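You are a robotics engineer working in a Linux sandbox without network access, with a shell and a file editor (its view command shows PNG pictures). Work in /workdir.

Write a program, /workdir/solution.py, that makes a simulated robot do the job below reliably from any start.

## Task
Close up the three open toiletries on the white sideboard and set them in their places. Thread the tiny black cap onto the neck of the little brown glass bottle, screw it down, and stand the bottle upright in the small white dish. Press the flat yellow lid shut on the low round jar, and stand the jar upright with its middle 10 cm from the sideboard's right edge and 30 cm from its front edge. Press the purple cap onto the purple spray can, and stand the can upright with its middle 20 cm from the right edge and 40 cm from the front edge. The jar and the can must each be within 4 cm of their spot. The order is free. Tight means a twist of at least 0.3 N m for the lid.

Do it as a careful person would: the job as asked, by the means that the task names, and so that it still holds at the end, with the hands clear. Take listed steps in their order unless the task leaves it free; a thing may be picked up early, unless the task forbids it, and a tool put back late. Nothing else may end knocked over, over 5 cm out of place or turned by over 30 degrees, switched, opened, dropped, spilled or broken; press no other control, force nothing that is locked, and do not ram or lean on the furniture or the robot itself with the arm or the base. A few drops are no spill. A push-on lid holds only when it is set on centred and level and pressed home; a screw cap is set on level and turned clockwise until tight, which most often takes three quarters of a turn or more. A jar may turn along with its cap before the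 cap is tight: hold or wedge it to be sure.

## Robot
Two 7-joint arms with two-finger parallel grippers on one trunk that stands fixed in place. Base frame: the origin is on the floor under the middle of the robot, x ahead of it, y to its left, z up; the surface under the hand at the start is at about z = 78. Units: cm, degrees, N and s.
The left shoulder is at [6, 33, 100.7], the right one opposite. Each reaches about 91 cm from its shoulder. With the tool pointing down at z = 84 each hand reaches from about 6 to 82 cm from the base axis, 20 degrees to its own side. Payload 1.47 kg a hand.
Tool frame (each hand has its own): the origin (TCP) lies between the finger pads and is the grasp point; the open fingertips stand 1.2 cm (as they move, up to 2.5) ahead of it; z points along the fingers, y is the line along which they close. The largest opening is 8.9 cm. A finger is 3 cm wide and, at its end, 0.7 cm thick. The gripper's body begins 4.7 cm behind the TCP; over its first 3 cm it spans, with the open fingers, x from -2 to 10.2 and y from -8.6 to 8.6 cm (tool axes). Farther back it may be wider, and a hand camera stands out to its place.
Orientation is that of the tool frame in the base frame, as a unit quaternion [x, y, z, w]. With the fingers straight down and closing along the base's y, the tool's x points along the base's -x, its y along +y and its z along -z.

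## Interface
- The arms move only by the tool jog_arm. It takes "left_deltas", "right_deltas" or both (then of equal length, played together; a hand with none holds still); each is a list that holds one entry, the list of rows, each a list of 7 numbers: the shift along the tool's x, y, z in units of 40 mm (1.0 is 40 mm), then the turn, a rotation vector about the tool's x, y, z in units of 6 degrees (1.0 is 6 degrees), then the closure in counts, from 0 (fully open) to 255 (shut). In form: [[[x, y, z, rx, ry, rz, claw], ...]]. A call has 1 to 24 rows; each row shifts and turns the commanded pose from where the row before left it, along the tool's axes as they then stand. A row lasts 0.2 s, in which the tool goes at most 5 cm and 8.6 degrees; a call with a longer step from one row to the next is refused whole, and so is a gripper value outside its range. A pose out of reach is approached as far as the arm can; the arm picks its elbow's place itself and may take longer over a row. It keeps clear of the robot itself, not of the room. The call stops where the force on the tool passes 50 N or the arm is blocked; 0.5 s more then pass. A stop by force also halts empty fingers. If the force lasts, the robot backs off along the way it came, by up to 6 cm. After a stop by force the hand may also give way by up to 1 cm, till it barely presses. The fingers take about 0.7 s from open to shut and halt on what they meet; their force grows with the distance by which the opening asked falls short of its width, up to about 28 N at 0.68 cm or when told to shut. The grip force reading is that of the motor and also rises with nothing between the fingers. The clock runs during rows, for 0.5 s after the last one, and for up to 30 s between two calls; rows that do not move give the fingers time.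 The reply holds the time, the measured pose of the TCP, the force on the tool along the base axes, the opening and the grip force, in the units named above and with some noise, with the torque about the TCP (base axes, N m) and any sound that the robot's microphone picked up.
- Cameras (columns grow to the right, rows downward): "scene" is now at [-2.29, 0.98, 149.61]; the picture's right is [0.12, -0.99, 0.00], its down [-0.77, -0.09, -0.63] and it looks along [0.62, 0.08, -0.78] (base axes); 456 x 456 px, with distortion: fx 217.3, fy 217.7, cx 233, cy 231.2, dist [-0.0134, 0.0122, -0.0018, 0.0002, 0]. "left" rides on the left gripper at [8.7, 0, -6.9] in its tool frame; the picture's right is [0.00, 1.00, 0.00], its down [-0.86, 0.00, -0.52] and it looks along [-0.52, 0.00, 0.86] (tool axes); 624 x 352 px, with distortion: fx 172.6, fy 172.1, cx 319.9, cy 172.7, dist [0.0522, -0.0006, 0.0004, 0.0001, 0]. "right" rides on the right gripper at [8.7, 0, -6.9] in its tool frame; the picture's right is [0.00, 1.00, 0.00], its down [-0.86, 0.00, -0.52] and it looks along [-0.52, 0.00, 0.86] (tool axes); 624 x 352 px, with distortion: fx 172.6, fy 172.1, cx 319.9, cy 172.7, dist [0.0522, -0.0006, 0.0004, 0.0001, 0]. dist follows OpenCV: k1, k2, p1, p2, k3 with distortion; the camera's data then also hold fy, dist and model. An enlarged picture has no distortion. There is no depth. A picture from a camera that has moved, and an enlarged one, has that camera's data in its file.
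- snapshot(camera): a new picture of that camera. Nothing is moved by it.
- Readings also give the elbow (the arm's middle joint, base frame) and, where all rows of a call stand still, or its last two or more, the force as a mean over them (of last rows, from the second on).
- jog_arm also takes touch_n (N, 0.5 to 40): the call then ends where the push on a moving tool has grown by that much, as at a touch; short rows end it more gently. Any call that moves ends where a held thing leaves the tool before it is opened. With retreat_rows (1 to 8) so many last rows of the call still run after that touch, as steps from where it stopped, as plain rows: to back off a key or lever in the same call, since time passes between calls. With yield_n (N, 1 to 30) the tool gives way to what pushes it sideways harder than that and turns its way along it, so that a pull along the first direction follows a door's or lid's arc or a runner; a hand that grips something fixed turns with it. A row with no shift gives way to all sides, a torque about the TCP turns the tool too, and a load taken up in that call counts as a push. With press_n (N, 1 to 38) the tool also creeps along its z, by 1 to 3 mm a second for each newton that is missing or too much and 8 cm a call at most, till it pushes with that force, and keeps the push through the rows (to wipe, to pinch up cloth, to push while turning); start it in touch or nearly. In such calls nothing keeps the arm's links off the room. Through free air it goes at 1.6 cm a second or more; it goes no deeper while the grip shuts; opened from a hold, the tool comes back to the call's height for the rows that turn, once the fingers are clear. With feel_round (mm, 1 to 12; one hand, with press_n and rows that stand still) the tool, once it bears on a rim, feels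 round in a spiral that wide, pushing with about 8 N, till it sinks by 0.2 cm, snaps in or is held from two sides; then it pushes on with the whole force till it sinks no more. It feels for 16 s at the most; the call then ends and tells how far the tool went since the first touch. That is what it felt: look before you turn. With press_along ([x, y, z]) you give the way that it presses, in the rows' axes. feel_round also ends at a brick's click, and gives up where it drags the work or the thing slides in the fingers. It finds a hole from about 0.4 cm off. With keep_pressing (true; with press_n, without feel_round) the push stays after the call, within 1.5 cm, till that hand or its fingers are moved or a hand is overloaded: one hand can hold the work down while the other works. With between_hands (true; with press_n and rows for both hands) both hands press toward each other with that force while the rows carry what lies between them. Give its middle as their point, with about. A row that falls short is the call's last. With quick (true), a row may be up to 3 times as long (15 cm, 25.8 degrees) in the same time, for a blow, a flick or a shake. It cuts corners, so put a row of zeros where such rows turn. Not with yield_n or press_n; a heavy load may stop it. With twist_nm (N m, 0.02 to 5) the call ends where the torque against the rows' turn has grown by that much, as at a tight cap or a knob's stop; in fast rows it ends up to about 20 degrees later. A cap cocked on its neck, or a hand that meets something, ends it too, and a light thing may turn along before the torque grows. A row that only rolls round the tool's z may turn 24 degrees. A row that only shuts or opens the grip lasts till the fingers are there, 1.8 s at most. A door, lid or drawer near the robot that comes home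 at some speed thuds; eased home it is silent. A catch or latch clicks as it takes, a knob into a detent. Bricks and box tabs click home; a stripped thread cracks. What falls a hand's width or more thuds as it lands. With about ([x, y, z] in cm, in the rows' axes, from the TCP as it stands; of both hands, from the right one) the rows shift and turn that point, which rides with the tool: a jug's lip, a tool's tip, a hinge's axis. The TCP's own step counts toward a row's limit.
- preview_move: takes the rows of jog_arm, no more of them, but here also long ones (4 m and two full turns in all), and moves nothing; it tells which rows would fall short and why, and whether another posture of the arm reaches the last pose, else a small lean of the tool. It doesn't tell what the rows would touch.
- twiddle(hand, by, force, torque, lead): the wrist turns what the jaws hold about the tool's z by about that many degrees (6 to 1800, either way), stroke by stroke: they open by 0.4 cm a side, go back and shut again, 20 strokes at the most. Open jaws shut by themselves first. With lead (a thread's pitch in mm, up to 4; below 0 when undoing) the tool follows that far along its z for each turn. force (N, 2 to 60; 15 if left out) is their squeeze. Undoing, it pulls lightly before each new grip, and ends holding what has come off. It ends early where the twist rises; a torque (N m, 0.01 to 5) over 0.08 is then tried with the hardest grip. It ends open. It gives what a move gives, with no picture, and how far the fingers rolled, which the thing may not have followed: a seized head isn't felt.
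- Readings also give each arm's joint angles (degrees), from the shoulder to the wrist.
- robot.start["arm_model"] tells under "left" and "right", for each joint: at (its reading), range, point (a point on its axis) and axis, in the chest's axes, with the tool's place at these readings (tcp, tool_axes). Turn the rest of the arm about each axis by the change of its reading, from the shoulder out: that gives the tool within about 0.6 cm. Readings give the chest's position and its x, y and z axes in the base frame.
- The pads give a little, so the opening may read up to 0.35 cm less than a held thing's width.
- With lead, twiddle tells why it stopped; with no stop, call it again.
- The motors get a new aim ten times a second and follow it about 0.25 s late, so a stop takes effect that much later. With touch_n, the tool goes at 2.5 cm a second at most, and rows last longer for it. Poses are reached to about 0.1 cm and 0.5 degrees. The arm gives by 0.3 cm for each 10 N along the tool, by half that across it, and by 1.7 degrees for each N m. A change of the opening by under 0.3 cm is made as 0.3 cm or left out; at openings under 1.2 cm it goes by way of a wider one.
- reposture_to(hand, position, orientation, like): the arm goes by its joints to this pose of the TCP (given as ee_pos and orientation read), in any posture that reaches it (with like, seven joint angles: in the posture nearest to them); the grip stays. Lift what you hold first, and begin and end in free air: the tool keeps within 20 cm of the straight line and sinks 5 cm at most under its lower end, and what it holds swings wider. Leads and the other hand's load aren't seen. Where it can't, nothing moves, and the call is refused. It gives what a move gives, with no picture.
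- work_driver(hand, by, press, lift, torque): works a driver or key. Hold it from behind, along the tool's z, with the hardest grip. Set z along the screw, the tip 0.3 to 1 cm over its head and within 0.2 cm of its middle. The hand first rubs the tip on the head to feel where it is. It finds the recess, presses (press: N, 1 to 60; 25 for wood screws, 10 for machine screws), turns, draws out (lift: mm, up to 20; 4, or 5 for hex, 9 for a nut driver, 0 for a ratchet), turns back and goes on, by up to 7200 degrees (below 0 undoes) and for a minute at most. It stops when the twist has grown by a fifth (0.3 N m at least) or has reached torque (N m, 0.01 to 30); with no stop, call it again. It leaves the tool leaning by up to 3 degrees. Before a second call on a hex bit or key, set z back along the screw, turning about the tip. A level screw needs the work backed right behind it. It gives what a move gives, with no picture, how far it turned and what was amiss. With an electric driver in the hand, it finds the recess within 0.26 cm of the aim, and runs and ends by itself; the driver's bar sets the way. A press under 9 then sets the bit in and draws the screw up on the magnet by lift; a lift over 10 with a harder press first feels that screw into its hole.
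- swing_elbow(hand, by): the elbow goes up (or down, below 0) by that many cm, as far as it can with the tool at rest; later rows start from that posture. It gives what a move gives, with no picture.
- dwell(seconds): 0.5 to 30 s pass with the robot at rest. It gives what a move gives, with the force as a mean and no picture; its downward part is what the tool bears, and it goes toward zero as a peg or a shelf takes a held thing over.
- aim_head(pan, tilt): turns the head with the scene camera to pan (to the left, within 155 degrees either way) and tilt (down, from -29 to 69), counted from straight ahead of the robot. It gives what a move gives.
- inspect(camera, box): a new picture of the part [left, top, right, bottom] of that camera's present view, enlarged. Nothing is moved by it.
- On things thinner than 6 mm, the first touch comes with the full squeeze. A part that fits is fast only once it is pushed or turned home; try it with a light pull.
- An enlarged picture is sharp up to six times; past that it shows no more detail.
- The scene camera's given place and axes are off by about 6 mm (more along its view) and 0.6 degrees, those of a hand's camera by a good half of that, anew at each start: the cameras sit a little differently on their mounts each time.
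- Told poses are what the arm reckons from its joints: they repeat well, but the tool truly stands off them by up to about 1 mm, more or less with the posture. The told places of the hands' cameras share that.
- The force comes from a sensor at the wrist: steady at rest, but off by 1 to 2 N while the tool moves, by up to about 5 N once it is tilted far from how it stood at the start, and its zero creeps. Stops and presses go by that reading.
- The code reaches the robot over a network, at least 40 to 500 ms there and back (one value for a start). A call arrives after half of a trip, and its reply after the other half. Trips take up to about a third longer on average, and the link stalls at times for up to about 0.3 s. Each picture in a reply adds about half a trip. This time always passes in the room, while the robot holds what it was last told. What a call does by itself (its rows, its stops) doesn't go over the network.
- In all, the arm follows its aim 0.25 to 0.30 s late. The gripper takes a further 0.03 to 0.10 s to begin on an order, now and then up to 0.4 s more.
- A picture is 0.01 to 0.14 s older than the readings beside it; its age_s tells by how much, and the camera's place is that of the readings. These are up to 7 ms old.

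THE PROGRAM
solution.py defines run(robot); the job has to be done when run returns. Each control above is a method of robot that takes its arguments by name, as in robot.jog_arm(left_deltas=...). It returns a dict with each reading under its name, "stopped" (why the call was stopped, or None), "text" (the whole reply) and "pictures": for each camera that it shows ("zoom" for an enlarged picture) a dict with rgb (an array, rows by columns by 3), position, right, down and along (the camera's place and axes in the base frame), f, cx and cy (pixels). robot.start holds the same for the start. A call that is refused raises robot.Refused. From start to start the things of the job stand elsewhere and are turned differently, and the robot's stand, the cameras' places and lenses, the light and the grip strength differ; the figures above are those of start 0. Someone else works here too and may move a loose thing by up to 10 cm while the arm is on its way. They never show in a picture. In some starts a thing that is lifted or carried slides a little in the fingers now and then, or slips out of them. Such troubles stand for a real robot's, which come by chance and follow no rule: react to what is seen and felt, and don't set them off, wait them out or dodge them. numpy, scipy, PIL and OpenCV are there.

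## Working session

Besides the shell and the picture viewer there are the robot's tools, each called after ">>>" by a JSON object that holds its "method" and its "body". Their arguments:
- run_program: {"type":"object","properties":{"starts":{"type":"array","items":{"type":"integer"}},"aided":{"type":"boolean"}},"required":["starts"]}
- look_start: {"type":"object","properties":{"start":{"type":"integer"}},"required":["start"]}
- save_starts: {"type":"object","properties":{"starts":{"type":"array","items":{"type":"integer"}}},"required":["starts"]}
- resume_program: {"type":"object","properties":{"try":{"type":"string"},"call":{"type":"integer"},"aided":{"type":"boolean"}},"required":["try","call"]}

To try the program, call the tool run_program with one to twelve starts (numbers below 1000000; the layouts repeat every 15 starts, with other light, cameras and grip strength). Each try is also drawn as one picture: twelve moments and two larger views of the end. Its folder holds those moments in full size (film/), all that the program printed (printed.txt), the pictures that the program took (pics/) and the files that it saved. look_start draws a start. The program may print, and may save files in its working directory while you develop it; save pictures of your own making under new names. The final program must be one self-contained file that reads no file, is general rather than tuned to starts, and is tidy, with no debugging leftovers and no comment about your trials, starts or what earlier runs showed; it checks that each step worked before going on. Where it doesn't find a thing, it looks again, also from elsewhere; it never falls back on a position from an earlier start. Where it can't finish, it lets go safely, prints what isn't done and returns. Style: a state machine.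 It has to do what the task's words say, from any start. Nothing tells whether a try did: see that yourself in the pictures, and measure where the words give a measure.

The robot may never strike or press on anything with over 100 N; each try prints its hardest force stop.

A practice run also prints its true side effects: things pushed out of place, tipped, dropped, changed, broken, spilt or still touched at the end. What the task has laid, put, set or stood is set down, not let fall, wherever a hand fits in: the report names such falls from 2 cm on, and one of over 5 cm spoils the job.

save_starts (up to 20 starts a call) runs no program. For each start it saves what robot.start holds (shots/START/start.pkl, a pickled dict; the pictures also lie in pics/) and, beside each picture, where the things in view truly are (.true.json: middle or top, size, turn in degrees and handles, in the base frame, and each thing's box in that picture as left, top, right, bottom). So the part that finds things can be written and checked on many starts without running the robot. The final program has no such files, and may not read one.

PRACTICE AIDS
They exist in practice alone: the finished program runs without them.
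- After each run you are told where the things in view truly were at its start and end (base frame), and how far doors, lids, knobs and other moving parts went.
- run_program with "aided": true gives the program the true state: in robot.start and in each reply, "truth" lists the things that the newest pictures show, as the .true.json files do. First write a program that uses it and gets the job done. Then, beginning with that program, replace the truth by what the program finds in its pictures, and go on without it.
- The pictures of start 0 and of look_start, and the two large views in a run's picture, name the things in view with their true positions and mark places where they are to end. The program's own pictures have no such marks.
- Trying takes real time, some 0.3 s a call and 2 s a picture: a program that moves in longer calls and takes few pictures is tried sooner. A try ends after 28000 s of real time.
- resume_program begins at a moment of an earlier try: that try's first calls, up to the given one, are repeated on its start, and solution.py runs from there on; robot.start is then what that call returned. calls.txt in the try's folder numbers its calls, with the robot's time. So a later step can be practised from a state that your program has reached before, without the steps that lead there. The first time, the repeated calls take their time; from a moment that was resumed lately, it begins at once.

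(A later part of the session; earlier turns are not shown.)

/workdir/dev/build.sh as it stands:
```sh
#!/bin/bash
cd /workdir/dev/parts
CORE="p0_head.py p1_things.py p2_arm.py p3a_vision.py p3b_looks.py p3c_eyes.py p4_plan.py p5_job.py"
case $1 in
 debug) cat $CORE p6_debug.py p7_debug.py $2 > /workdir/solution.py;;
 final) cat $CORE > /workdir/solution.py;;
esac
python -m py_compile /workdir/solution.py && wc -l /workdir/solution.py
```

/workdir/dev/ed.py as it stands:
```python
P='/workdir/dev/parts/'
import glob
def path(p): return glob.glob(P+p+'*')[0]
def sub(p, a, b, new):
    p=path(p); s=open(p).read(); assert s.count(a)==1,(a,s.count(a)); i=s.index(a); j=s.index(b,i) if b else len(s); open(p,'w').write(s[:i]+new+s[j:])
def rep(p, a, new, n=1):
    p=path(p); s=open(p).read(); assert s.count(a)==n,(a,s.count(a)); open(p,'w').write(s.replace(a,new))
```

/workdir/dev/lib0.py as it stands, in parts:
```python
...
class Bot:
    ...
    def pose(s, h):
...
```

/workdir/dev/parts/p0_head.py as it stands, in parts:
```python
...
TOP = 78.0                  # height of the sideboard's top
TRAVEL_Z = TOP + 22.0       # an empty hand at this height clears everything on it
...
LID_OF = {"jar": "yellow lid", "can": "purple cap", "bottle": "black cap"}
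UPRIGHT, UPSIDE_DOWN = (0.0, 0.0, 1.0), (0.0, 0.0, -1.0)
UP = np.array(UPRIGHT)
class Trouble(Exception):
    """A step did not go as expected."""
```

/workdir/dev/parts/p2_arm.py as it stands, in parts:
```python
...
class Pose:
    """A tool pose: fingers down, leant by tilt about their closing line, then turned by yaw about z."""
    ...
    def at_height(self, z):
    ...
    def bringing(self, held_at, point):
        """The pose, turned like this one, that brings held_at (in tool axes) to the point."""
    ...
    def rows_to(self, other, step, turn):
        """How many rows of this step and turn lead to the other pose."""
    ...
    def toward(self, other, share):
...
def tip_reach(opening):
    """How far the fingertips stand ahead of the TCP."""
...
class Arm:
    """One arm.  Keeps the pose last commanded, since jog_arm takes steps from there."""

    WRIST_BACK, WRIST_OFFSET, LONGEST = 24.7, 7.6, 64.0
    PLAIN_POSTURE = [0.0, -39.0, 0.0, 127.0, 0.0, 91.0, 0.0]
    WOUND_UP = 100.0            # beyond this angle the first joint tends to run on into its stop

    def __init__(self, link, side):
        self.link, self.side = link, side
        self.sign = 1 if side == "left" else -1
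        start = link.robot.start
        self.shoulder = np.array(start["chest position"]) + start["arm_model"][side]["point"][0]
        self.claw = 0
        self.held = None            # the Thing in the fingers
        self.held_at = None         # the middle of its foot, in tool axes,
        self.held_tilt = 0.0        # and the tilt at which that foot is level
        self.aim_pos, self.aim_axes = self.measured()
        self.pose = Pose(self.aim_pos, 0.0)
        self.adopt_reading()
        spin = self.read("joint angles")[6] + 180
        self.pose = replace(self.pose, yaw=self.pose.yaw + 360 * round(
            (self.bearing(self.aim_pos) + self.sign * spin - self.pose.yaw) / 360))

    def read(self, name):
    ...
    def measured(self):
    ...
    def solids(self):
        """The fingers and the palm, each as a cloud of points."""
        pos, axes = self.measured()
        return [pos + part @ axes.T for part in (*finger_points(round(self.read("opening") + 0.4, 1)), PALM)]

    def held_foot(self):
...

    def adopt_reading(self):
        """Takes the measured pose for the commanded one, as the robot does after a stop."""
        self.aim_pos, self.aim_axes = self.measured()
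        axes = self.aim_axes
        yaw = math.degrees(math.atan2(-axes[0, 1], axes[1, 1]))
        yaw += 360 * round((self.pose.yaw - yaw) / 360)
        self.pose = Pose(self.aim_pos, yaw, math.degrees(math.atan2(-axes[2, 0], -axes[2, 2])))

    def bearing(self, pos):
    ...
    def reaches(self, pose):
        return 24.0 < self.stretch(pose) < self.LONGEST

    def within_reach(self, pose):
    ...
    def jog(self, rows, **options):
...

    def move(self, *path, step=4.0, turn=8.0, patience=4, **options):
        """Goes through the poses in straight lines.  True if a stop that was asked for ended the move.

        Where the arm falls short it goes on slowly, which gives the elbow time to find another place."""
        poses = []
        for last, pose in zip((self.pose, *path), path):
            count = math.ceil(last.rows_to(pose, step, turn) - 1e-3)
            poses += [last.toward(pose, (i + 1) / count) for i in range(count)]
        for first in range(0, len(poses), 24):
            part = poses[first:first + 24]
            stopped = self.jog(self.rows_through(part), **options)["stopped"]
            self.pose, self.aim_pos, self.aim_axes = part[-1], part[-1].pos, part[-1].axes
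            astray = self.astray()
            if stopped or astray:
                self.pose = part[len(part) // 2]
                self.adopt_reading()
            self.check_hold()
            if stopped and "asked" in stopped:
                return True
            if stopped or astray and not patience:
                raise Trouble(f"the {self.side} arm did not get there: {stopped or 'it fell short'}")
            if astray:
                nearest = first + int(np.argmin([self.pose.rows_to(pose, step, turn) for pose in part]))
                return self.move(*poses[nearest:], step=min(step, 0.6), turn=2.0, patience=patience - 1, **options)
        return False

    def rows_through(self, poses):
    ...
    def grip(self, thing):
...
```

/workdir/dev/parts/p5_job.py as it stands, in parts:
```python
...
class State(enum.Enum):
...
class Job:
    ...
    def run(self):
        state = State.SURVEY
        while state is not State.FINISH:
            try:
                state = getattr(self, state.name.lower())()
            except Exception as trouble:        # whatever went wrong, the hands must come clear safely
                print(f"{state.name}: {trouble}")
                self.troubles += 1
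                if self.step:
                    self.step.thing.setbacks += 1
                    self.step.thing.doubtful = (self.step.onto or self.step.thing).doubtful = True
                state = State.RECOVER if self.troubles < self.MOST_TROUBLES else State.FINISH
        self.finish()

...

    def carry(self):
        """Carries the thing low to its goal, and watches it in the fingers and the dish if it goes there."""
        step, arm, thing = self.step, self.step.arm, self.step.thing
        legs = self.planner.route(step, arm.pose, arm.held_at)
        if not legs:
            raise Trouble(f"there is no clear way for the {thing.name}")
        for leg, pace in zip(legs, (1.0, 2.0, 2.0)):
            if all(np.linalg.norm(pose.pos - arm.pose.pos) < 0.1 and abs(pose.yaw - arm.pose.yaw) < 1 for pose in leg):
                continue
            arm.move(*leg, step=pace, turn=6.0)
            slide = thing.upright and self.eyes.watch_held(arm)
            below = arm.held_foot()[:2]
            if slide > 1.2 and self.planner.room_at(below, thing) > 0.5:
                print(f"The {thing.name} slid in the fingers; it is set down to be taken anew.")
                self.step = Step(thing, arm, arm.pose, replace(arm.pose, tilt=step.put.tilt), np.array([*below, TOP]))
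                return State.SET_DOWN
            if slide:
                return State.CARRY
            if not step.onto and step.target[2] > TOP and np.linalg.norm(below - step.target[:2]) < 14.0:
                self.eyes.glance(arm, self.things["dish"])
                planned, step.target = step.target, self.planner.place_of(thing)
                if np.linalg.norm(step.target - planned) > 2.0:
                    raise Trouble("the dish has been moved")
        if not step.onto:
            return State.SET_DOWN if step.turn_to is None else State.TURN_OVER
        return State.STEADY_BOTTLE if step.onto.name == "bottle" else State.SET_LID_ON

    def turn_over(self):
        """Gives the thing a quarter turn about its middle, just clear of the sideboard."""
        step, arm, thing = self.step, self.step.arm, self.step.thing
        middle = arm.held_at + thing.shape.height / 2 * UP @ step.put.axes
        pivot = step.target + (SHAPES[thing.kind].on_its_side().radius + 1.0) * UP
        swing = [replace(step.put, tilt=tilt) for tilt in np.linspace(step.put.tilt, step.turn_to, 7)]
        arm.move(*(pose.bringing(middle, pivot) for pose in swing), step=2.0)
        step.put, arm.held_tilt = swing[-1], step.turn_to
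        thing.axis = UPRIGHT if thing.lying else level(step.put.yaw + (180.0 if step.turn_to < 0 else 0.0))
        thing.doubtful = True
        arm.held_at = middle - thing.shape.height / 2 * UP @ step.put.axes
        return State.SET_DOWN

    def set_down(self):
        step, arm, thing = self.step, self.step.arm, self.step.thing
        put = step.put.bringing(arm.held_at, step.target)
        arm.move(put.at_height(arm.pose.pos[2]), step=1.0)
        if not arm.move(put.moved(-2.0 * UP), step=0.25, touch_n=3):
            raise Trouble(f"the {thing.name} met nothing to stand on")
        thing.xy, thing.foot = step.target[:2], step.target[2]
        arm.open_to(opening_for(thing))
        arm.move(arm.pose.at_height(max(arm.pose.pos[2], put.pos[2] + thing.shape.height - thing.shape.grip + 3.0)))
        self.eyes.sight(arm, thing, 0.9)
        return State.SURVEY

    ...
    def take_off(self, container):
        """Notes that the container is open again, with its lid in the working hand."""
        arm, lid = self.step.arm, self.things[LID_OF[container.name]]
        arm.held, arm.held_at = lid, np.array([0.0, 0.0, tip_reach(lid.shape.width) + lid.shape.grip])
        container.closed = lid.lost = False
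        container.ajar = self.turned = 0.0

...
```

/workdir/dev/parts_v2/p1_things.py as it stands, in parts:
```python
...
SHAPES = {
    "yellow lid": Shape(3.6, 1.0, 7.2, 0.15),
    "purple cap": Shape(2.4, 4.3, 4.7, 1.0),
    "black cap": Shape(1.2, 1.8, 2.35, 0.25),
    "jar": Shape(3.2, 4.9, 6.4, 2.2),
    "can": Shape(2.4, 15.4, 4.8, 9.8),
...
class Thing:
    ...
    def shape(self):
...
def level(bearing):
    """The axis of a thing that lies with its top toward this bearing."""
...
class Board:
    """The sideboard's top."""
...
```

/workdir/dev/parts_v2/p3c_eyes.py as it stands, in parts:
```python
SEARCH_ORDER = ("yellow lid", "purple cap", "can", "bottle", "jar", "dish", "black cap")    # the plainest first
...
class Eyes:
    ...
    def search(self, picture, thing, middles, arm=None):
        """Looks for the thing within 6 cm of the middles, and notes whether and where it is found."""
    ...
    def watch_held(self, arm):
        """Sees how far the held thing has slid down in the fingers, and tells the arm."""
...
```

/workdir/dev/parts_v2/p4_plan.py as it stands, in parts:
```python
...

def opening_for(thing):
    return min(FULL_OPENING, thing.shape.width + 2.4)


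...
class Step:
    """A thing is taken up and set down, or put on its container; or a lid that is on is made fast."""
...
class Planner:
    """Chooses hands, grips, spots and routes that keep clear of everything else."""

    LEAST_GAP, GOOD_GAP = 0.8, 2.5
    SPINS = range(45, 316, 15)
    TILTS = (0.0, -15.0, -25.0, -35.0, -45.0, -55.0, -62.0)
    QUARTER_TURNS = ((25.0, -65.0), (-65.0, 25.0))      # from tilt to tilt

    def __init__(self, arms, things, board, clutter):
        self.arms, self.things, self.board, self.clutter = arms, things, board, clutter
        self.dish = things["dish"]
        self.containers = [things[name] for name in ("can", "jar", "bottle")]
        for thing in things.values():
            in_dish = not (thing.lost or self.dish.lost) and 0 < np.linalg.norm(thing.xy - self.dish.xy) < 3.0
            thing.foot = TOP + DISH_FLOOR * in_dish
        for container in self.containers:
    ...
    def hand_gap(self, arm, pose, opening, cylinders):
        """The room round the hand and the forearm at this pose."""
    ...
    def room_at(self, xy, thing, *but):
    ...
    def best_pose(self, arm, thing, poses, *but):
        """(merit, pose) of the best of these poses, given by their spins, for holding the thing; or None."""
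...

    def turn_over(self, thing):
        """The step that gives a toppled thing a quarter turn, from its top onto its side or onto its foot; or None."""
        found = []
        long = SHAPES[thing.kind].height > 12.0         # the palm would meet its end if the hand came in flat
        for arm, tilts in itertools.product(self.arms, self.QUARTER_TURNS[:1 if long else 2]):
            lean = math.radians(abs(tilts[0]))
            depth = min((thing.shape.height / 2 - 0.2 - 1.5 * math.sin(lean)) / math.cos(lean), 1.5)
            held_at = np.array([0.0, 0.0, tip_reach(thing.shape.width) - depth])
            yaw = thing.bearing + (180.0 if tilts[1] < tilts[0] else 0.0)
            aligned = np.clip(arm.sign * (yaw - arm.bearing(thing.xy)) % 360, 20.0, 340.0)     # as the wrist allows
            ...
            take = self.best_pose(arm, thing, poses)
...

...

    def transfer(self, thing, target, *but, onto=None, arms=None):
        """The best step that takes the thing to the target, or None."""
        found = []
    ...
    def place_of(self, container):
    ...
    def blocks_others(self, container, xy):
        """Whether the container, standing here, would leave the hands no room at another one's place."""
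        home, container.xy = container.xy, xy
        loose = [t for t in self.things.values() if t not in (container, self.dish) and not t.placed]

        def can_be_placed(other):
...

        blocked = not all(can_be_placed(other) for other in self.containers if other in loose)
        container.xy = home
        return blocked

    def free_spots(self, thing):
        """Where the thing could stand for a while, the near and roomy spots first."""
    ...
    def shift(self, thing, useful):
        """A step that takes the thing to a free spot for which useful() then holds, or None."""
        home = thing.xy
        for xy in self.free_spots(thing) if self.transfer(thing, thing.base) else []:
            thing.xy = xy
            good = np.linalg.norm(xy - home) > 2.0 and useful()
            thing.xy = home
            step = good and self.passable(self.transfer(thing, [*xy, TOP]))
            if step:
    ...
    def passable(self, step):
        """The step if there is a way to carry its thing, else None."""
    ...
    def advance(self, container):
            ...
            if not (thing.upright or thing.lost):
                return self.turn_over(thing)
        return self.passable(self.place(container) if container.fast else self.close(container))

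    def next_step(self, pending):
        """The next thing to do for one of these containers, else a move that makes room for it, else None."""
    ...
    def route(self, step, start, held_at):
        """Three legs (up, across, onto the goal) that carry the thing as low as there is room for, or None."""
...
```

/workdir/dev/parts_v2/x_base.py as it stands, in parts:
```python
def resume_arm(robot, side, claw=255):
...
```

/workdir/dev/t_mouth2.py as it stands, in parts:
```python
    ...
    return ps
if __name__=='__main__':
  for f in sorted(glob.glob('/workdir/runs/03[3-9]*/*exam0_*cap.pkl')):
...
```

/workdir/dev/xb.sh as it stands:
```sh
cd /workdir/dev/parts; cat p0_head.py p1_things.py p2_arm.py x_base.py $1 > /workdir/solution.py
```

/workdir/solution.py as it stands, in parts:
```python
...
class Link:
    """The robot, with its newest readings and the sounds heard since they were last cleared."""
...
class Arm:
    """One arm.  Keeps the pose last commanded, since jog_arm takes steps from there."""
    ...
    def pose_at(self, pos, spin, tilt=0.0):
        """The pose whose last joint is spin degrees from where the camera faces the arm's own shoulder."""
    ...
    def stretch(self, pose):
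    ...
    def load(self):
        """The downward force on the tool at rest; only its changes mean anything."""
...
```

```bash
cd /workdir && cat > dev/wind.py <<'E'
import re,glob,ast,sys
rows=[]
for run in sorted(sum((glob.glob('/workdir/runs/'+p) for p in sys.argv[1:]),[])):
    try: L=open(run+'/log.txt').read().split('\n')
    except OSError: continue
    st='';cur=None
    for i,l in enumerate(L):
        if l.startswith('@ STATE'):
            st=l.split()[2]
            if st=='approach':
                m=re.search(r"\('([a-z ]+)', '(\w+)', ([-\d.]+), (\[.*?\])",l); cur=dict(run=run[14:],thing=m[1],side=m[2],tilt=float(m[3]),target=m[4],q=[],take=None,high=None); rows.append(cur)
        if l.startswith('#') and 'inspect' not in l and cur and cur['side'] in l and i+1<len(L):
            m=re.search(r"'ee_pos': (\[[^]]*\]).*'joint angles': (\[[^]]*\])",L[i+1])
            if m:
                q=ast.literal_eval(m[2]); p=ast.literal_eval(m[1])
                if st=='approach' and abs(p[2]-100)<.5: cur['high']=q
                if st=='take': cur['take']=q; cur['pos']=p
                if st in('carry','set_down','set_lid_on'): cur['q'].append(q)
rows=[r for r in rows if r['take'] and r['q'] and r['high']]
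print(len(rows))
seen=set()
for r in rows:
    top=max(r['q'],key=lambda q:abs(q[0])); key=(r['thing'],r['side'],r['tilt'],round(r['pos'][0]/3),round(r['pos'][1]/3),round(top[0]/25))
    if (abs(top[0])>85 or r['take'][3]>140) and key not in seen and r['tilt']<=0:
        seen.add(key); f=lambda q:[round(x) for x in q[:4]]
        print(r['run'],r['thing'],r['side'][0],r['tilt'],[round(x) for x in r['pos'][:2]],r['target'],'high',f(r['high']),'take',f(r['take']),'max',f(top),'end',f(r['q'][-1]))
E
python dev/wind.py '02*' '03*' '04*'
```

```text
321
020_start10 purple cap l 0.0 [36, 10] [41.4, 24.9, 90.3] high [-19, -30, 47, 130] take [-34, -5, 72, 147] max [-30, -27, 38, 134] end [-29, -24, 40, 140]
020_start10 yellow lid r 0.0 [36, -20] [48.7, -22.4, 82.3] high [6, -30, 14, 139] take [6, -8, 18, 158] max [6, -14, 18, 156] end [2, 5, 12, 134]
020_start10 closed bottle r -25.0 [45, -8] [81.3, -13.9, 78.8] high [36, -18, -3, 139] take [36, 3, -3, 150] max [36, -8, -3, 148] end [19, 47, -9, 65]
020_start11 bottle r -25.0 [57, -23] [51.6, -9.8, 78.0] high [100, -15, -91, 116] take [126, -31, -120, 127] max [167, -7, -143, 140] end [104, -8, -78, 138]
020_start11 closed bottle r -25.0 [51, -10] [82.0, -11.9, 78.8] high [55, -11, -27, 131] take [48, 11, -18, 140] max [54, 0, -27, 139] end [27, 55, -24, 53]
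020_start12 yellow lid r 0.0 [36, -10] [47.8, -12.6, 82.3] high [13, -20, 21, 131] take [12, 1, 25, 148] max [13, -4, 25, 147] end [8, 9, 19, 128]
020_start12 closed bottle l -62.0 [41, -2] [84.6, 21.5, 78.8] high [79, -9, -30, 157] take [72, 37, -29, 153] max [74, 28, -31, 155] end [18, 47, -20, 90]
020_start6 closed bottle l -35.0 [52, 10] [80.6, 5.7, 78.8] high [19, -11, 8, 138] take [40, 14, -18, 145] max [33, 8, -11, 145] end [13, 48, 10, 68]
020_start8 black cap r 0.0 [47, 5] [55.5, 9.0, 84.6] high [-86, -30, 114, 90] take [-92, -43, 126, 104] max [-106, -56, 116, 66] end [-104, -58, 118, 72]
020_start9 purple cap l 0.0 [41, 20] [48.2, 4.4, 90.3] high [-8, -22, 25, 131] take [-9, -2, 30, 148] max [-8, -7, 29, 146] end [-2, 11, 38, 111]
021_start12 bottle l 0.0 [30, 2] [42.2, -0.5, 78.0] high [27, -18, 23, 128] take [26, -2, 27, 144] max [27, -6, 26, 142] end [22, 8, 22, 116]
021_start12 closed bottle l -62.0 [41, 0] [84.7, 21.5, 78.8] high [107, -34, -63, 160] take [150, -58, -118, 157] max [171, -52, -142, 84] end [171, -52, -142, 84]
021_start28 purple cap l 0.0 [41, 15] [61.9, 21.1, 90.3] high [-7, -18, 31, 127] take [-8, 1, 35, 145] max [-7, -4, 34, 143] end [-7, -4, 34, 143]
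021_start28 yellow lid r 0.0 [41, -15] [55.8, -13.3, 82.3] high [-2, -18, 26, 128] take [-2, 4, 29, 145] max [-4, 21, 28, 109] end [-3, 23, 27, 110]
028_start0 closed bottle l -62.0 [55, 7] [89.1, 15.9, 78.8] high [66, 1, -38, 147] take [55, 40, -30, 142] max [56, 33, -32, 144] end [10, 57, -4, 69]
028_start12 yellow lid r 0.0 [36, -10] [47.8, -12.7, 82.3] high [54, -20, -15, 131] take [53, 1, -15, 148] max [52, -4, -15, 147] end [50, 9, -24, 128]
028_start12 bottle l 0.0 [30, 1] [42.2, -0.5, 78.0] high [26, -18, 25, 128] take [25, -1, 28, 143] max [25, -6, 28, 142] end [20, 8, 23, 117]
028_start13 purple cap l 0.0 [41, 15] [62.7, 21.1, 90.3] high [14, -16, 12, 127] take [14, 1, 13, 144] max [14, -3, 13, 143] end [7, 22, 6, 94]
028_start13 yellow lid r 0.0 [41, -15] [56.0, -13.4, 82.3] high [60, -18, -29, 127] take [58, 4, -31, 145] max [59, 12, -37, 130] end [51, 24, -33, 110]
029_start3 black cap r 0.0 [52, 0] [57.4, 7.1, 84.6] high [34, 18, 2, 89] take [35, 29, 1, 105] max [169, -44, -121, 101] end [167, -45, -116, 100]
030_start9 purple cap l 0.0 [41, 20] [48.2, 4.4, 90.3] high [11, -20, 8, 131] take [10, -2, 10, 149] max [18, 9, 17, 109] end [18, 9, 17, 109]
030_start9 yellow lid r 0.0 [38, -9] [51.4, -12.6, 82.3] high [-5, -18, 37, 126] take [-5, 7, 41, 143] max [20, -15, 15, 127] end [20, -1, 17, 142]
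031_start5 purple cap l 0.0 [36, 21] [44.1, 10.2, 90.3] high [-5, -32, 22, 138] take [-7, -12, 30, 157] max [-5, -18, 28, 155] end [-3, -3, 34, 125]
032_start2 purple cap l 0.0 [41, 20] [56.9, 23.0, 90.3] high [-28, -28, 41, 131] take [-35, -4, 56, 148] max [-34, -12, 56, 146] end [-19, 12, 33, 110]
034_start5 purple cap l 0.0 [36, 20] [44.0, 10.1, 90.3] high [122, 66, -127, 134] take [122, 69, -99, 150] max [124, 69, -116, 144] end [112, 60, -105, 121]
034_start5 closed bottle l -15.0 [42, 9] [73.2, 17.9, 78.8] high [145, 34, -116, 126] take [122, 27, -82, 140] max [130, 27, -92, 139] end [47, 45, -47, 77]
037_start3 closed can l 0.0 [52, 24] [51.3, 25.0, 78.0] high [92, -5, -79, 113] take [81, 12, -73, 122] max [90, -2, -79, 122] end [56, -25, -56, 153]
037_start5 purple cap l 0.0 [36, 20] [44.0, 10.2, 90.3] high [19, -29, 4, 139] take [18, -10, 6, 157] max [23, -13, 7, 128] end [23, -3, 8, 126]
039_start12 closed bottle l -35.0 [42, 0] [84.4, 21.4, 78.8] high [10, -20, 33, 143] take [33, 9, 12, 152] max [32, 3, 13, 152] end [-16, 55, 37, 63]
039_start5 closed bottle l -15.0 [45, 9] [72.4, 17.7, 78.8] high [0, -16, 29, 130] take [-1, 4, 31, 143] max [-3, 25, 22, 109] end [-3, 35, 21, 81]
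043_start4018 yellow lid r 0.0 [41, -15] [56.0, -13.1, 82.3] high [33, -16, -6, 128] take [32, 4, -5, 144] max [32, -1, -5, 144] end [31, 21, -10, 111]
043_start7001 purple cap l 0.0 [36, 10] [45.6, 16.7, 90.3] high [26, -20, 10, 131] take [25, -1, 13, 147] max [25, -6, 13, 146] end [19, -6, 4, 128]
043_start7001 yellow lid r 0.0 [36, -20] [47.6, -17.0, 82.3] high [35, -30, -10, 139] take [36, -8, -13, 158] max [35, -13, -12, 156] end [34, 6, -13, 132]
043_start7001 closed bottle r -62.0 [45, -8] [82.8, -11.8, 78.8] high [91, -48, -69, 159] take [120, -64, -112, 159] max [175, -92, -93, 80] end [108, -61, -82, 159]
043_start7001 closed bottle r -62.0 [45, -9] [82.8, -11.8, 78.8] high [56, -8, -47, 134] take [50, 24, -44, 134] max [122, -61, -115, 158] end [107, -50, -94, 161]
043_start7017 black cap r 0.0 [37, 5] [42.4, -0.1, 84.6] high [48, 4, 3, 108] take [50, 18, 0, 123] max [171, -36, -116, 122] end [165, -33, -108, 120]
043_start7017 closed bottle l -62.0 [42, 1] [84.8, 21.5, 78.8] high [35, -18, 7, 145] take [27, 8, 9, 148] max [48, 47, -39, 93] end [27, 49, -18, 72]
043_start7065 closed bottle l -62.0 [55, 6] [89.4, 15.9, 78.8] high [84, 1, -56, 148] take [66, 44, -41, 142] max [67, 37, -44, 144] end [10, 58, -5, 68]
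043_start7129 closed bottle l -35.0 [42, -3] [80.8, 10.2, 78.8] high [10, -16, 36, 140] take [76, 17, -44, 141] max [34, 8, 0, 141] end [0, 46, 23, 75]
```

```bash
cd /workdir && n=$(grep -n "TROUBLE" -B3 runs/043_start7065/log.txt | grep -o "#[0-9]*" | head -1 | tr -d '#'); python dev/jl.py 043_start7065 $((n-8)) $((n+3)) f; grep "^@ pose" runs/043_start7065/log.txt; echo; n=$(grep -n "TROUBLE" -B3 runs/043_start7017/log.txt | grep -o "#[0-9]*" | head -1 | tr -d '#'); python dev/jl.py 043_start7017 $((n-27)) $((n+3)) f;  grep "^@ pose\|^@ watch.*[1-9]" runs/043_start7017/log.txt
```

```text
   #159 R 1 [-0.07, -0.06, 0.21, 0.0, 0.0, 0.0] 296.6 [49.23, 29.58, 99.89] [0.2, 0.3, 0.6] 7.2  
@ sight right closed can 0.9 fit 0.46 [49.63 29.81]  [-0.1  -0.13]
   #161 R 1 [-0.04, 0.0, -0.03, 0.0, 0.0, 0.0] 298.0 [49.24, 29.57, 99.91] [0.3, 0.3, 0.5] 7.2  
   #162 R 1 [-0.16, 0.18, 0.03, -0.21, -0.04, -0.02] 298.9 [49.35, 29.34, 99.82] [0.3, 0.4, 0.6] 7.2  
@ STATE take 298.9 ('closed can', 'right', -35.0, [74.5, -10.1, 78.0], 'h 8.83', 'turned 0')
   #163 R 18 [-5.05, 0.0, 7.21, 0.0, 0.0, 0.0] 303.2 [49.31, 29.32, 91.01] [0.2, 0.4, 0.6] 7.2  
   #164 R 1 [0.0, 0.0, 0.0, 0.0, 0.0, 0.0] 305.1 [49.31, 29.32, 91.04] [0.0, 0.4, 0.5] 4.76  
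@ STATE carry 305.1 ('closed can', 'right', -35.0, [74.5, -10.1, 78.0], 'h 0.05', 'turned 0')
   #165 R 4 [1.75, 0.0, -2.5, 0.0, 0.0, 0.0] 306.8 [49.37, 29.33, 94.08] [0.2, 0.4, -1.0] 4.76  
@ watch closed can 0.0
   #167 R 24 [-3.86, 47.23, -2.71, -21.03, -0.0, 30.04] 310.3 [65.31, 12.75, 94.06] [0.0, 0.5, 0.6] 0.0  STOP
@ TROUBLE the can left the fingers
@ STATE recover 310.3 ('closed can', 'right', -35.0, [74.5, -10.1, 78.0], 'h 3.07', 'turned 0')
   #168 R 1 [0.0, 0.0, 0.0, 0.0, 0.0, 0.0] 311.4 [65.3, 12.75, 94.05] [0.1, 0.4, 0.6] 2.0  
@ STATE survey 311.4 
   #169 R 21 [-36.04, 27.1, -41.62, -14.51, -34.77, 47.0] 316.4 [33.03, -38.99, 110.57] [0.3, 0.1, 0.2] 2.0  
@ STATE examine 316.4 ('closed can', 'right', -35.0, [74.5, -10.1, 78.0], 'h 19.58', 'turned 0')
@ pose closed can fit 0.44 [0.92 0.39 0.  ] [0.76 0.33]  true 90 113.0

   #176 R 1 [-0.03, 0.0, 0.0, 0.0, 0.0, 0.0] 351.2 [37.07, 5.14, 85.17] [-0.1, -0.2, 0.4] 4.81  
   #177 R 1 [-0.1, -0.09, -0.15, -0.19, 0.13, -0.31] 352.2 [37.06, 5.01, 85.27] [0.0, -0.1, 0.4] 4.81  
@ STATE take 352.2 ('black cap', 'right', 0.0, [42.4, -0.1, 84.6], 'h -2.10', 'turned 0')
   #178 R 10 [0.0, 0.0, 4.55, 0.0, 0.0, 0.0] 355.0 [36.97, 4.93, 80.76] [-0.3, 0.0, 0.6] 4.81  
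   #179 R 1 [0.0, 0.0, 0.0, 0.0, 0.0, 0.0] 356.4 [36.97, 4.94, 80.79] [-0.1, 0.0, 0.3] 2.31  
@ STATE carry 356.4 ('black cap', 'right', 0.0, [42.4, -0.1, 84.6], 'h -6.58', 'turned 0')
   #180 R 4 [0.0, 0.0, -3.02, 0.0, 0.0, 0.0] 358.0 [37.02, 4.96, 83.75] [-0.3, -0.1, 0.1] 2.31  
@ watch black cap 0.0
   #182 R 24 [-8.5, -0.52, 0.0, 0.0, 0.0, 111.2] 364.3 [39.5, -7.56, 83.8] [-0.3, 0.0, 0.2] 2.31  
   #183 R 15 [3.78, -0.26, 0.0, 0.0, 0.0, 87.79] 368.1 [42.85, -10.11, 83.8] [-0.2, 0.0, 0.3] 2.31  
@ watch black cap 0.0
   #185 R 1 [0.0, 0.0, -1.0, 0.0, 0.0, 0.0] 369.5 [42.82, -10.09, 84.81] [0.0, 0.1, 0.2] 2.31  
@ watch black cap 0.0
@ STATE steady_bottle 369.5 ('black cap', 'right', 0.0, [42.4, -0.1, 84.6], 'h -2.56', 'turned 0')
   #187 L 1 [0.0, 0.0, 0.0, 0.0, 0.0, 0.0] 371.0 [32.95, 39.05, 110.58] [-0.4, -0.5, -0.6] 5.56  
   #188 L reposture_to 374.5 [42.38, 11.05, 109.98] [-1.7, -2.1, -1.3] 5.56  
   #189 L 3 [-9.14, -0.06, 5.66, -0.11, -0.02, 0.01] 376.7 [42.58, 7.11, 100.08] [-1.6, -2.1, -1.2] 5.56  
@ sight left bottle 3.0 fit 0.62 [42.43 -0.3 ]  [0.03 0.1 ]
   #191 L 5 [-8.32, 0.01, 7.54, 0.0, 0.0, 0.0] 379.2 [42.52, 1.17, 90.53] [-1.7, -2.1, -1.3] 5.56  
@ sight left bottle 0.9 fit 0.56 [42.44 -0.26]  [0.05 0.15]
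   #193 L 1 [-0.01, -0.01, -0.06, 0.0, 0.0, 0.0] 381.6 [42.51, 1.16, 90.55] [-1.7, -2.2, -1.3] 5.56  
   #194 L 1 [-0.05, 0.06, 0.03, 0.11, -0.02, -0.01] 382.6 [42.39, 1.14, 90.45] [-1.6, -2.3, -1.2] 5.56  
   #195 L 16 [-7.88, 0.0, 1.39, 0.0, 0.0, 0.0] 386.6 [42.45, 1.1, 82.51] [-1.6, -2.1, -1.4] 5.56  
   #196 L 1 [0.0, 0.0, 0.0, 0.0, 0.0, 0.0] 387.8 [42.41, 1.09, 82.52] [-1.9, -2.1, -1.3] 3.15  
@ STATE set_lid_on 387.8 ('black cap', 'right', 0.0, [42.4, -0.1, 84.6], 'h -2.57', 'turned 0')
   #197 R 10 [-10.07, -0.0, -7.5, 0.0, 0.0, 0.0] 390.6 [42.4, 0.01, 92.3] [-0.3, -0.1, 0.4] 2.29  
@ sight right neck 0.9 fit 0.50 [42.46 -0.16]  [-0.04  0.02]
   #199 R 1 [0.14, -0.01, 0.0, 0.0, 0.0, 0.0] 392.3 [42.4, -0.14, 92.3] [-0.1, 0.0, 0.5] 2.29  
   #200 R 2 [0.0, 0.0, 2.7, 0.0, 0.0, 0.0] 393.5 [42.41, -0.14, 89.64] [-0.2, 0.0, 0.5] 2.29  
   #201 R 1 [-0.01, -0.05, 0.05, 0.0, 0.0, 0.43] 394.6 [42.51, -0.17, 89.52] [-0.2, 0.0, 0.5] 2.29  
   #202 R 5 [0.0, 0.0, 0.0, 0.0, 0.0, 0.0] 396.4 [42.5, -0.16, 89.53] [-0.2, 0.0, 0.4] 2.29  
@ load -0.45
   #203 R 20 [0.0, 0.0, 3.0, 0.0, 0.0, 0.0] 401.2 [42.47, -0.1, 86.69] [-1.2, -0.6, 2.7] 2.29  
@ TROUBLE the black cap did not meet the bottle
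@ STATE recover 401.2 ('black cap', 'right', 0.0, [42.4, -0.1, 84.6], 'h -0.70', 'turned 0')
   #204 R 1 [0.0, 0.0, 0.0, 0.0, 0.0, 0.0] 402.2 [42.47, -0.1, 86.69] [-1.0, -0.4, 3.0] 2.29  
@ STATE leave_bottle 402.2 ('black cap', 'right', 0.0, [42.4, -0.1, 84.6], 'h -0.70', 'turned 0')
   #205 R 3 [0.0, 0.0, -6.0, 0.0, 0.0, 0.0] 403.6 [42.49, -0.19, 92.56] [-0.5, -0.1, 0.0] 2.29  
   #206 R 3 [12.0, 0.0, 0.0, 0.0, 0.0, 0.0] 405.0 [42.78, -12.25, 92.56] [-0.1, -0.1, 0.3] 2.29  
@ pose bottle fit 0.56 [0. 0. 1.] [-0.04  0.02]  true 0 -4.0
@ pose black cap fit 0.65 [0. 0. 1.] [ 0.04 -0.03]  true 0 -94.0
```

```bash
cd /workdir && cat > dev/parts/x5.py <<'E'
def run(robot):
    link, arm = resume_arm(robot, "right")
    start = arm.pose
    goal = Pose(np.array([74.0, -10.4, start.pos[2]]), start.yaw - 36.7, start.tilt)
    poses = [start.toward(goal, (i + 1) / 24) for i in range(24)]
    r = arm.jog(arm.rows_through(poses)); print(r["stopped"], r["time_s"], r["right_ee_pos"], r["right_opening"], r.get("heard"))
    for i in range(6):
        r = robot.inspect(camera="scene", box=[190, 130, 330, 250])
        print([(t["centre"], t.get("tilt")) for t in r["truth"] if "can" in t["name"]])
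        if i > 1: robot.dwell(seconds=0.5)
E
bash dev/xb.sh x5.py; grep -A2 "^#167 " runs/043_start7065/log.txt | cut -c1-500
```

```text
#167 jog_arm {'right_deltas': '24 rows sum [-3.86, 47.23, -2.71, -21.03, -0.0, 30.04] claw 255'}
    {'stopped': 'stopped in row 12 (right hand): the held thing left the tool; the commanded pose is now the measured one', 'time_s': 310.3, 'ee_pos': [65.31, 12.75, 94.06], 'wrist_force': [0.0, 0.5, 0.6], 'ft_torque': [-0.06, 0.03, -0.02], 'opening': 0.0, 'grip_force': 22.6, 'joint angles': [45.9, 36.2, -10.1, 85.8, 11.4, 23.9, -6.8], 'heard': 'thud'}
    right joints allow a turn about the tool's z of: [210.0, -200.0] | heard: thud | stopped in row 12 (right hand): the held thing left the tool; the commanded pose is now the measured one
```

>>> {"method": "resume_program", "body": {"try": "043_start7065", "call": 166, "aided": true}}

```text
start 7065: the program ran to its end; ended at 319 s after 11 calls; force stops 0; side effects: hair spray is still touched; hair spray/cap is still touched; picture: runs/044_start7065/film.png
truly, at the start (base frame, cm): oil dropper bottle middle [59.1, 6.8, 82.0], turned 58.0 degrees; trinket dish middle [89.4, 16.0, 79.2], turned -151.0 degrees; body butter jar middle [59.4, -11.3, 80.5], turned 25.0 degrees; white sideboard top top [68.0, 45.0, 78.0], turned -90.0 degrees; hair spray can middle [46.3, 27.9, 85.7], turned 94.0 degrees; lid middle [46.0, 20.0, 80.1], turned -90.0 degrees; lid middle [46.0, -10.0, 78.5], turned -90.0 degrees; lid middle [47.0, 5.0, 78.9], turned -90.0 degrees
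truly, at the end (base frame, cm): oil dropper bottle middle [59.1, 6.8, 82.0], turned 58.0 degrees; trinket dish middle [89.4, 16.0, 79.2], turned -151.0 degrees; body butter jar middle [64.5, -20.1, 80.5], turned 15.0 degrees; white sideboard top top [68.0, 45.0, 78.0], turned -90.0 degrees; hair spray can middle [74.3, -10.4, 88.9], turned 61.0 degrees; lid middle [74.3, -10.3, 95.6], turned -51.0 degrees; lid middle [64.5, -20.1, 82.8], turned -108.0 degrees; lid middle [47.0, 5.0, 78.9], turned -90.0 degrees
truly, parts that move: sideboard right door turns from 0 (shut) to 88 (open) degrees: 0 at the start, 0 to 0 on the way, 0 at the end; sideboard top drawer slides from 0 (shut) to 400 (open) mm: 0 at the start, 0 to 0 on the way, 0 at the end
None 312.8 [73.74, -10.44, 94.31] 4.76 None
[([74.3, -10.3, 88.9], 0)]
[([74.3, -10.4, 88.9], 0)]
[([74.3, -10.4, 88.9], 0)]
[([74.3, -10.4, 88.9], 0)]
[([74.3, -10.4, 88.9], 0)]
[([74.3, -10.4, 88.9], 0)]
```

```bash
cd /workdir/dev && ./build.sh final >/dev/null; cat t_plan.py; python - <<'E'
import sys,pickle,glob; sys.path.insert(0,'/workdir')
from solution import *
class R: start=pickle.load(open(glob.glob('/workdir/shots/*/start.pkl')[0],'rb'))
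l=Link(R); A={s:Arm(l,s) for s in('left','right')}
for s,xy,t,z,ok in (('right',(45,-8),-62,82.8,'bad'),('left',(41,0),-62,82.8,'bad'),('left',(41,-2),-62,82.8,'ok'),('left',(55,7),-62,82.8,'ok'),('left',(42,0),-35,83,'ok'),('left',(52,10),-35,83,'ok'),('right',(45,-8),-25,83,'ok'),('right',(36,-20),0,80,'ok'),('right',(57,-23),-25,83,'wound')):
    a=A[s]; print(s,xy,t,ok,[round(a.stretch(a.pose_at([*xy,h],180,t)),1) for h in (z,91,100)])
E
```

```text
import sys,time,json,pickle
sys.path.insert(0,'/workdir'); from solution import *
class Rb: pass
for s in range(15):
    r=Rb(); r.start=pickle.load(open(f'/workdir/shots/{s}/start.pkl','rb'))
    T={}
    for c in ['scene','right','left']:
        for t in json.load(open(f'/workdir/shots/{s}/pics/000_{c}.true.json'))['things']:
            if 'size' not in t: continue
            n=t['name']; n={2.4:'black cap',4.8:'purple cap',7.2:'yellow lid'}[t['size'][0]] if n=='lid' else n.split()[-1]
            T[n]=t
    link=Link(r); arms=[Arm(link,'left'),Arm(link,'right')]
    things={n:Thing(n,np.array(T[n]['centre'][:2])) for n in (*LID_OF,*LID_OF.values(),'dish')}
    corner=things['yellow lid'].xy-[11.2,20]
    clutter = np.array([[corner[0] + a, corner[1] + b, 3, 82.5] for a in np.arange(27, 49, 3) for b in (64, 78.6)])
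    P=Planner(arms,things,Board(corner,np.array([1.,0]),66.4,clutter))
    out=[]; t0=time.time()
    for i in range(14):
        if all(things[n].placed for n in LID_OF): break
        st=P.next_step()
        if not st: out.append('STUCK'); break
        out.append(f"{st.thing.kind}[{st.arm.side[0]} {st.take.tilt:.0f}]"+('' if st.onto or st.final else f"->{st.target[:2].round()}"))
        if st.onto: st.onto.closed=True; del things[st.thing.name]
        else: st.thing.xy=st.target[:2]; st.thing.foot=st.target[2]; st.thing.placed=st.final
    print(s,'%.1fs'%(time.time()-t0),' | '.join(out))
right (45, -8) -62 bad [24.7, 21.5, 21.4]
left (41, 0) -62 bad [26.2, 23.2, 23.1]
left (41, -2) -62 ok [27.4, 24.6, 24.5]
left (55, 7) -62 ok [32.8, 30.5, 30.4]
left (42, 0) -35 ok [28.5, 29.1, 32.3]
left (52, 10) -35 ok [31.1, 31.7, 34.6]
right (45, -8) -25 ok [29.0, 30.5, 34.4]
right (36, -20) 0 ok [25.4, 29.2, 34.7]
right (57, -23) -25 wound [34.7, 35.9, 39.3]
```

```bash
cd /workdir/dev && cat > e21.py <<'E'
from ed import *
# arms
rep('p2','''        return 24.0 < self.stretch(pose) < self.LONGEST
''','''        """With the hand leant far, an arm that is folded tight swings its elbow out and runs into a stop."""
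        return (24.0 if pose.tilt > -30.0 else 30.0) < self.stretch(pose) < self.LONGEST
''')
rep('p2','patience=4','patience=12')
rep('p2','WOUND_UP = 100.0            #','WOUND_UP = 80.0             #')
rep('p2','''        self.held_at = None         # the middle of its foot, in tool axes,
        self.held_tilt = 0.0        # and the tilt at which that foot is level
''','''        self.held_at = None         # the middle of its foot and
        self.held_way = None        # its axis, both in tool axes,
        self.held_tilt = 0.0        # and the tilt at which that foot is level
''')
rep('p2','''    def adopt_reading(self):''','''    def held_axis(self):
        x, y, z = self.pose.axes @ self.held_way
        return level(math.degrees(math.atan2(y, x))) if abs(z) < 0.5 else UPRIGHT if z > 0 else UPSIDE_DOWN

    def adopt_reading(self):''')
rep('p2','''        pos, axes = self.measured()
        self.held, self.held_at, self.held_tilt = thing, (thing.base - pos) @ axes * [1, 0, 1], self.pose.tilt
''','''        self.note_held(thing, thing.base)

    def note_held(self, thing, foot):
        """The pads centre the thing between them and bring it into line."""
        pos, axes = self.measured()
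        self.held_at, self.held_way = np.array([foot - pos, thing.axis]) @ axes * [1, 0, 1]
        self.held, self.held_tilt = thing, self.pose.tilt
''')
# planner
rep('p4','''    QUARTER_TURNS = ((25.0, -65.0), (-65.0, 25.0))      # from tilt to tilt
''','''    QUARTER_TURNS = ((25.0, -65.0), (-65.0, 25.0))      # from tilt to tilt
''')
sub('p4','    def turn_over(self, thing):','    def transfer(','''    def toppled_grip(self, arm, thing, tilt, from_top):
        """(merit, pose) for taking a toppled thing by its middle, leant toward its top or its foot; or None."""
        lean = math.radians(abs(tilt))
        depth = min((thing.shape.height / 2 - 0.2 - 1.5 * math.sin(lean)) / math.cos(lean), 1.5)
        if depth <= 0 or lean > 0.7 and SHAPES[thing.kind].height > 12.0:       # the palm would meet a long thing
            return None
        yaw = thing.bearing + (180.0 if (tilt > 0) == from_top else 0.0)
        in_line = np.clip(arm.sign * (yaw - arm.bearing(thing.xy)) % 360, 20.0, 340.0)      # as the wrist allows
        held_at = np.array([0.0, 0.0, tip_reach(thing.shape.width) - depth])
        poses = {spin: arm.pose_at(thing.middle, spin, tilt).bringing(held_at, thing.middle)
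                 for spin in ([in_line] if thing.lying else self.SPINS)}
        return self.best_pose(arm, thing, poses)

    def turning_steps(self, arm, thing, take, tilt, spins):
        """Steps that carry a toppled thing to a spot where the hand has room to swing to this tilt."""
        cylinders, held_at = self.cylinders(thing), (thing.middle - take.pos) @ take.axes
        for xy, spin in itertools.product(self.free_spots(thing), spins):
            middle = np.array([*xy, thing.middle[2]])
            swing = [arm.pose_at(middle, spin, lean).bringing(held_at, middle)
                     for lean in np.linspace(take.tilt, tilt, 4)]
            if all(arm.reaches(pose) and arm.reaches(pose.at_height(TRAVEL_Z))
                   and self.hand_gap(arm, pose, opening_for(thing), cylinders) > 2.0 for pose in swing):
                yield Step(thing, arm, take, swing[0], np.array([*xy, TOP]), turn_to=tilt)

    def turn_over(self, thing):
        """The step that gives a toppled thing a quarter turn, from its top onto its side or onto its foot; or None."""
        found = []
        for arm, (first, last) in itertools.product(self.arms, self.QUARTER_TURNS):
            take = self.toppled_grip(arm, thing, first, True)
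            steps = self.turning_steps(arm, thing, take[1], last, (180, 150, 210)) if take else []
            step = next(filter(self.passable, steps), None)
            if step:
                found.append((take[0] + first / 100 - abs(step.put.yaw - step.take.yaw) / 200, step))
        return max(found, key=lambda f: f[0], default=(0, None))[1]

    def fetch(self, thing):
        """The step that lays a lying thing where and how a hand can take it to stand it up, or None."""
        for tilt, arm, from_top in itertools.product(self.TILTS[:4], self.arms, (False, True)):
            take = thing.lying and self.toppled_grip(arm, thing, tilt, from_top)
            for step in self.turning_steps(arm, thing, take[1], tilt, (120, 240, 90, 270)) if take else []:
                axis = level(thing.bearing + step.put.yaw - step.take.yaw)
                with supposing(thing, xy=step.target[:2], axis=axis):
                    grips = [self.toppled_grip(hand, thing, self.QUARTER_TURNS[0][0], True) for hand in self.arms]
                if any(grip and grip[0] > 1.5 for grip in grips) and self.passable(step):
                    return replace(step, turn_to=None)
        return None

''')
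rep('p4','''def opening_for(thing):''','''@contextlib.contextmanager
def supposing(thing, **changes):
    """Lets a plan be tried with the thing somewhere else."""
    truly = {name: getattr(thing, name) for name in changes}
    vars(thing).update(changes)
    try:
        yield
    finally:
        vars(thing).update(truly)


def opening_for(thing):''')
rep('p4','''        home, container.xy = container.xy, xy
        loose''','''        loose''')
rep('p4','''        blocked = not all(can_be_placed(other) for other in self.containers if other in loose)
        container.xy = home
        return blocked
''','''        with supposing(container, xy=xy):
            return not all(can_be_placed(other) for other in self.containers if other in loose)
''')
rep('p4','''        home = thing.xy
        for xy in self.free_spots(thing) if self.transfer(thing, thing.base) else []:
            thing.xy = xy
            good = np.linalg.norm(xy - home) > 2.0 and useful()
            thing.xy = home
''','''        home = thing.xy
        for xy in self.free_spots(thing) if self.transfer(thing, thing.base) else []:
            with supposing(thing, xy=xy):
                good = np.linalg.norm(xy - home) > 2.0 and useful()
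''')
rep('p4','''                return self.turn_over(thing)
''','''                return self.turn_over(thing) or self.fetch(thing)
''')
# job
rep('p5','''                if self.step:
                    self.step.thing.setbacks += 1
                    self.step.thing.doubtful = (self.step.onto or self.step.thing).doubtful = True
''','''                step, self.step = self.step, None
                if step:
                    step.thing.setbacks += 1
                    step.thing.doubtful = (step.onto or step.thing).doubtful = True
''')
sub('p5','    def carry(self):','            if not step.onto and step.target[2] > TOP','''    def carry(self):
        """Carries the thing low and slowly, so that it would neither fall nor roll far, and keeps an eye on it."""
        step, arm, thing = self.step, self.step.arm, self.step.thing
        legs = self.planner.route(step, arm.pose, arm.held_at)
        if not legs:
            raise Trouble(f"there is no clear way for the {thing.name}")
        for leg in legs:
            if all(arm.pose.rows_to(pose, 0.1, 1.0) < 1 for pose in leg):
                continue
            try:
                arm.move(*leg, step=0.8, turn=6.0)
            except Trouble as trouble:
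                if arm.held and self.put_down_here(trouble):
                    return State.SET_DOWN
                raise
            slide = thing.upright and self.eyes.watch_held(arm)
            if slide > 1.2 and self.put_down_here("it slid in the fingers"):
                return State.SET_DOWN
            if slide:
                return State.CARRY
            below = arm.held_foot()[:2]
''')
rep('p5','''    def turn_over(self):''','''    def put_down_here(self, reason):
        """Makes it the step to set the carried thing down, if there is room right below it."""
        arm, thing = self.step.arm, self.step.thing
        below = arm.held_foot()[:2]
        if self.planner.room_at(below, thing) < 0.5:
            return False
        print(f"The {thing.name} is set down to be taken anew: {reason}.")
        thing.setbacks += 1
        self.step = Step(thing, arm, arm.pose, replace(arm.pose, tilt=arm.held_tilt), np.array([*below, TOP]))
        return True

    def turn_over(self):''')
rep('p5','''        thing.axis = UPRIGHT if thing.lying else level(step.put.yaw + (180.0 if step.turn_to < 0 else 0.0))
        thing.doubtful = True
''','''        thing.axis, thing.doubtful = arm.held_axis(), True
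''')
rep('p5','''        thing.xy, thing.foot = step.target[:2], step.target[2]
''','''        thing.xy, thing.foot, thing.axis = step.target[:2], step.target[2], arm.held_axis()
        thing.doubtful |= not thing.upright
''')
rep('p5','''        arm.held, arm.held_at = lid, np.array([0.0, 0.0, tip_reach(lid.shape.width) + lid.shape.grip])
''','''        arm.note_held(lid, arm.pose.pos - (tip_reach(lid.shape.width) + lid.shape.grip) * UP)
''')
E
python e21.py && ./build.sh final && python lint.py && cat > t_plan.py <<'E'
import sys,time,json,pickle
sys.path.insert(0,'/workdir'); from solution import *
class Rb: pass
def load(s):
    r=Rb(); r.start=pickle.load(open(f'/workdir/shots/{s}/start.pkl','rb')); T={}
    for c in ['scene','right','left']:
        for t in json.load(open(f'/workdir/shots/{s}/pics/000_{c}.true.json'))['things']:
            if 'size' not in t: continue
            n=t['name']; n={2.4:'black cap',4.8:'purple cap',7.2:'yellow lid'}[t['size'][0]] if n=='lid' else n.split()[-1]
            T[n]=t
    link=Link(r); arms=[Arm(link,'left'),Arm(link,'right')]
    things={n:Thing(n,np.array(T[n]['centre'][:2]),lost=False) for n in SEARCH_ORDER}
    corner=things['yellow lid'].xy-[11.2,20]
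    clutter=np.array([[corner[0]+a,corner[1]+b,3,82.8] for a in np.arange(27,49,3) for b in (64,78.6)])
    return arms,things,Board(corner,np.array([1.,0])),clutter
def play(arms,things,board,clutter):
    out=[]; t0=time.time()
    for i in range(16):
        P=Planner(arms,things,board,clutter); pend=[c for c in P.containers if not c.placed]
        if not pend: break
        st=P.next_step(pend)
        if not st: out.append('STUCK '+str({c.name:c.xy.round().tolist() for c in pend})); break
        t=st.thing; out.append(f"{t.name.split()[0][:3]}{'+' if st.onto else ''}{st.arm.side[0].upper()}{st.take.tilt:.0f}".replace('L0','L').replace('R0','R'))
        if st.onto: st.onto.closed=st.onto.fast=True; continue
        if not t.upright:
            out[-1]+='turn' if st.turn_to is not None else 'fetch'
            st.arm.held_way=np.array(t.axis)@st.take.axes*[1,0,1]; st.arm.pose=replace(st.put,tilt=st.put.tilt if st.turn_to is None else st.turn_to); t.axis=st.arm.held_axis()
        t.xy=st.target[:2]
        if t.name not in LID_OF or not t.fast or np.linalg.norm(P.place_of(t)-st.target)>2: out[-1]+=f">{t.xy[0]:.0f},{t.xy[1]:.0f}"
    return '%.0fs '%(time.time()-t0)+' '.join(out)
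if __name__=='__main__':
    for s in range(15): print(s,play(*load(s)),flush=True)
E
python t_plan.py
```

```text
1661 /workdir/solution.py
long [] trail []
once []
triple []
[]
0 2s yel+R jarR canL>47,30 pur+L canR-25 botL>56,0 bla+R botL-62
1 1s pur+L canR-25 yel+R jarR-15 botL-55>58,-8 bla+R botL-35
2 1s pur+L canR-25 yel+R jarR botL>48,9 bla+R botL-15
3 1s pur+L canR-25 yel+R jarR botL>58,7 bla+R botR-35
4 2s pur+L canR yel+R jarR botL>43,0 bla+R botL-35
5 2s pur+L canR yel+R jarR botL>52,0 bla+R botL-15
6 2s pur+L canR-25 yel+R jarR botL>53,9 bla+R botL-35
7 1s pur+L canR-35 yel+R jarR botL>53,7 bla+R botR-62
8 2s pur+L canR-25 yel+R jarR botL>56,0 bla+R botL-25
9 1s pur+L canR-15 yel+R jarR-15 botR-25>57,-6 bla+R botL-25
10 2s pur+L canR-15 yel+R jarR botR>49,-10 bla+R botR-25
11 2s pur+L canR yel+R jarR botR-15>52,-10 bla+R botR-62
12 1s pur+R canR yel+R jarR botR>43,-3 bla+R botL-35
13 1s pur+L canR-35 yel+R jarR botR>57,-5 bla+R botL-25
14 1s pur+L canR-25 yel+R jarR botR-25>56,-6 bla+R botL-25
```

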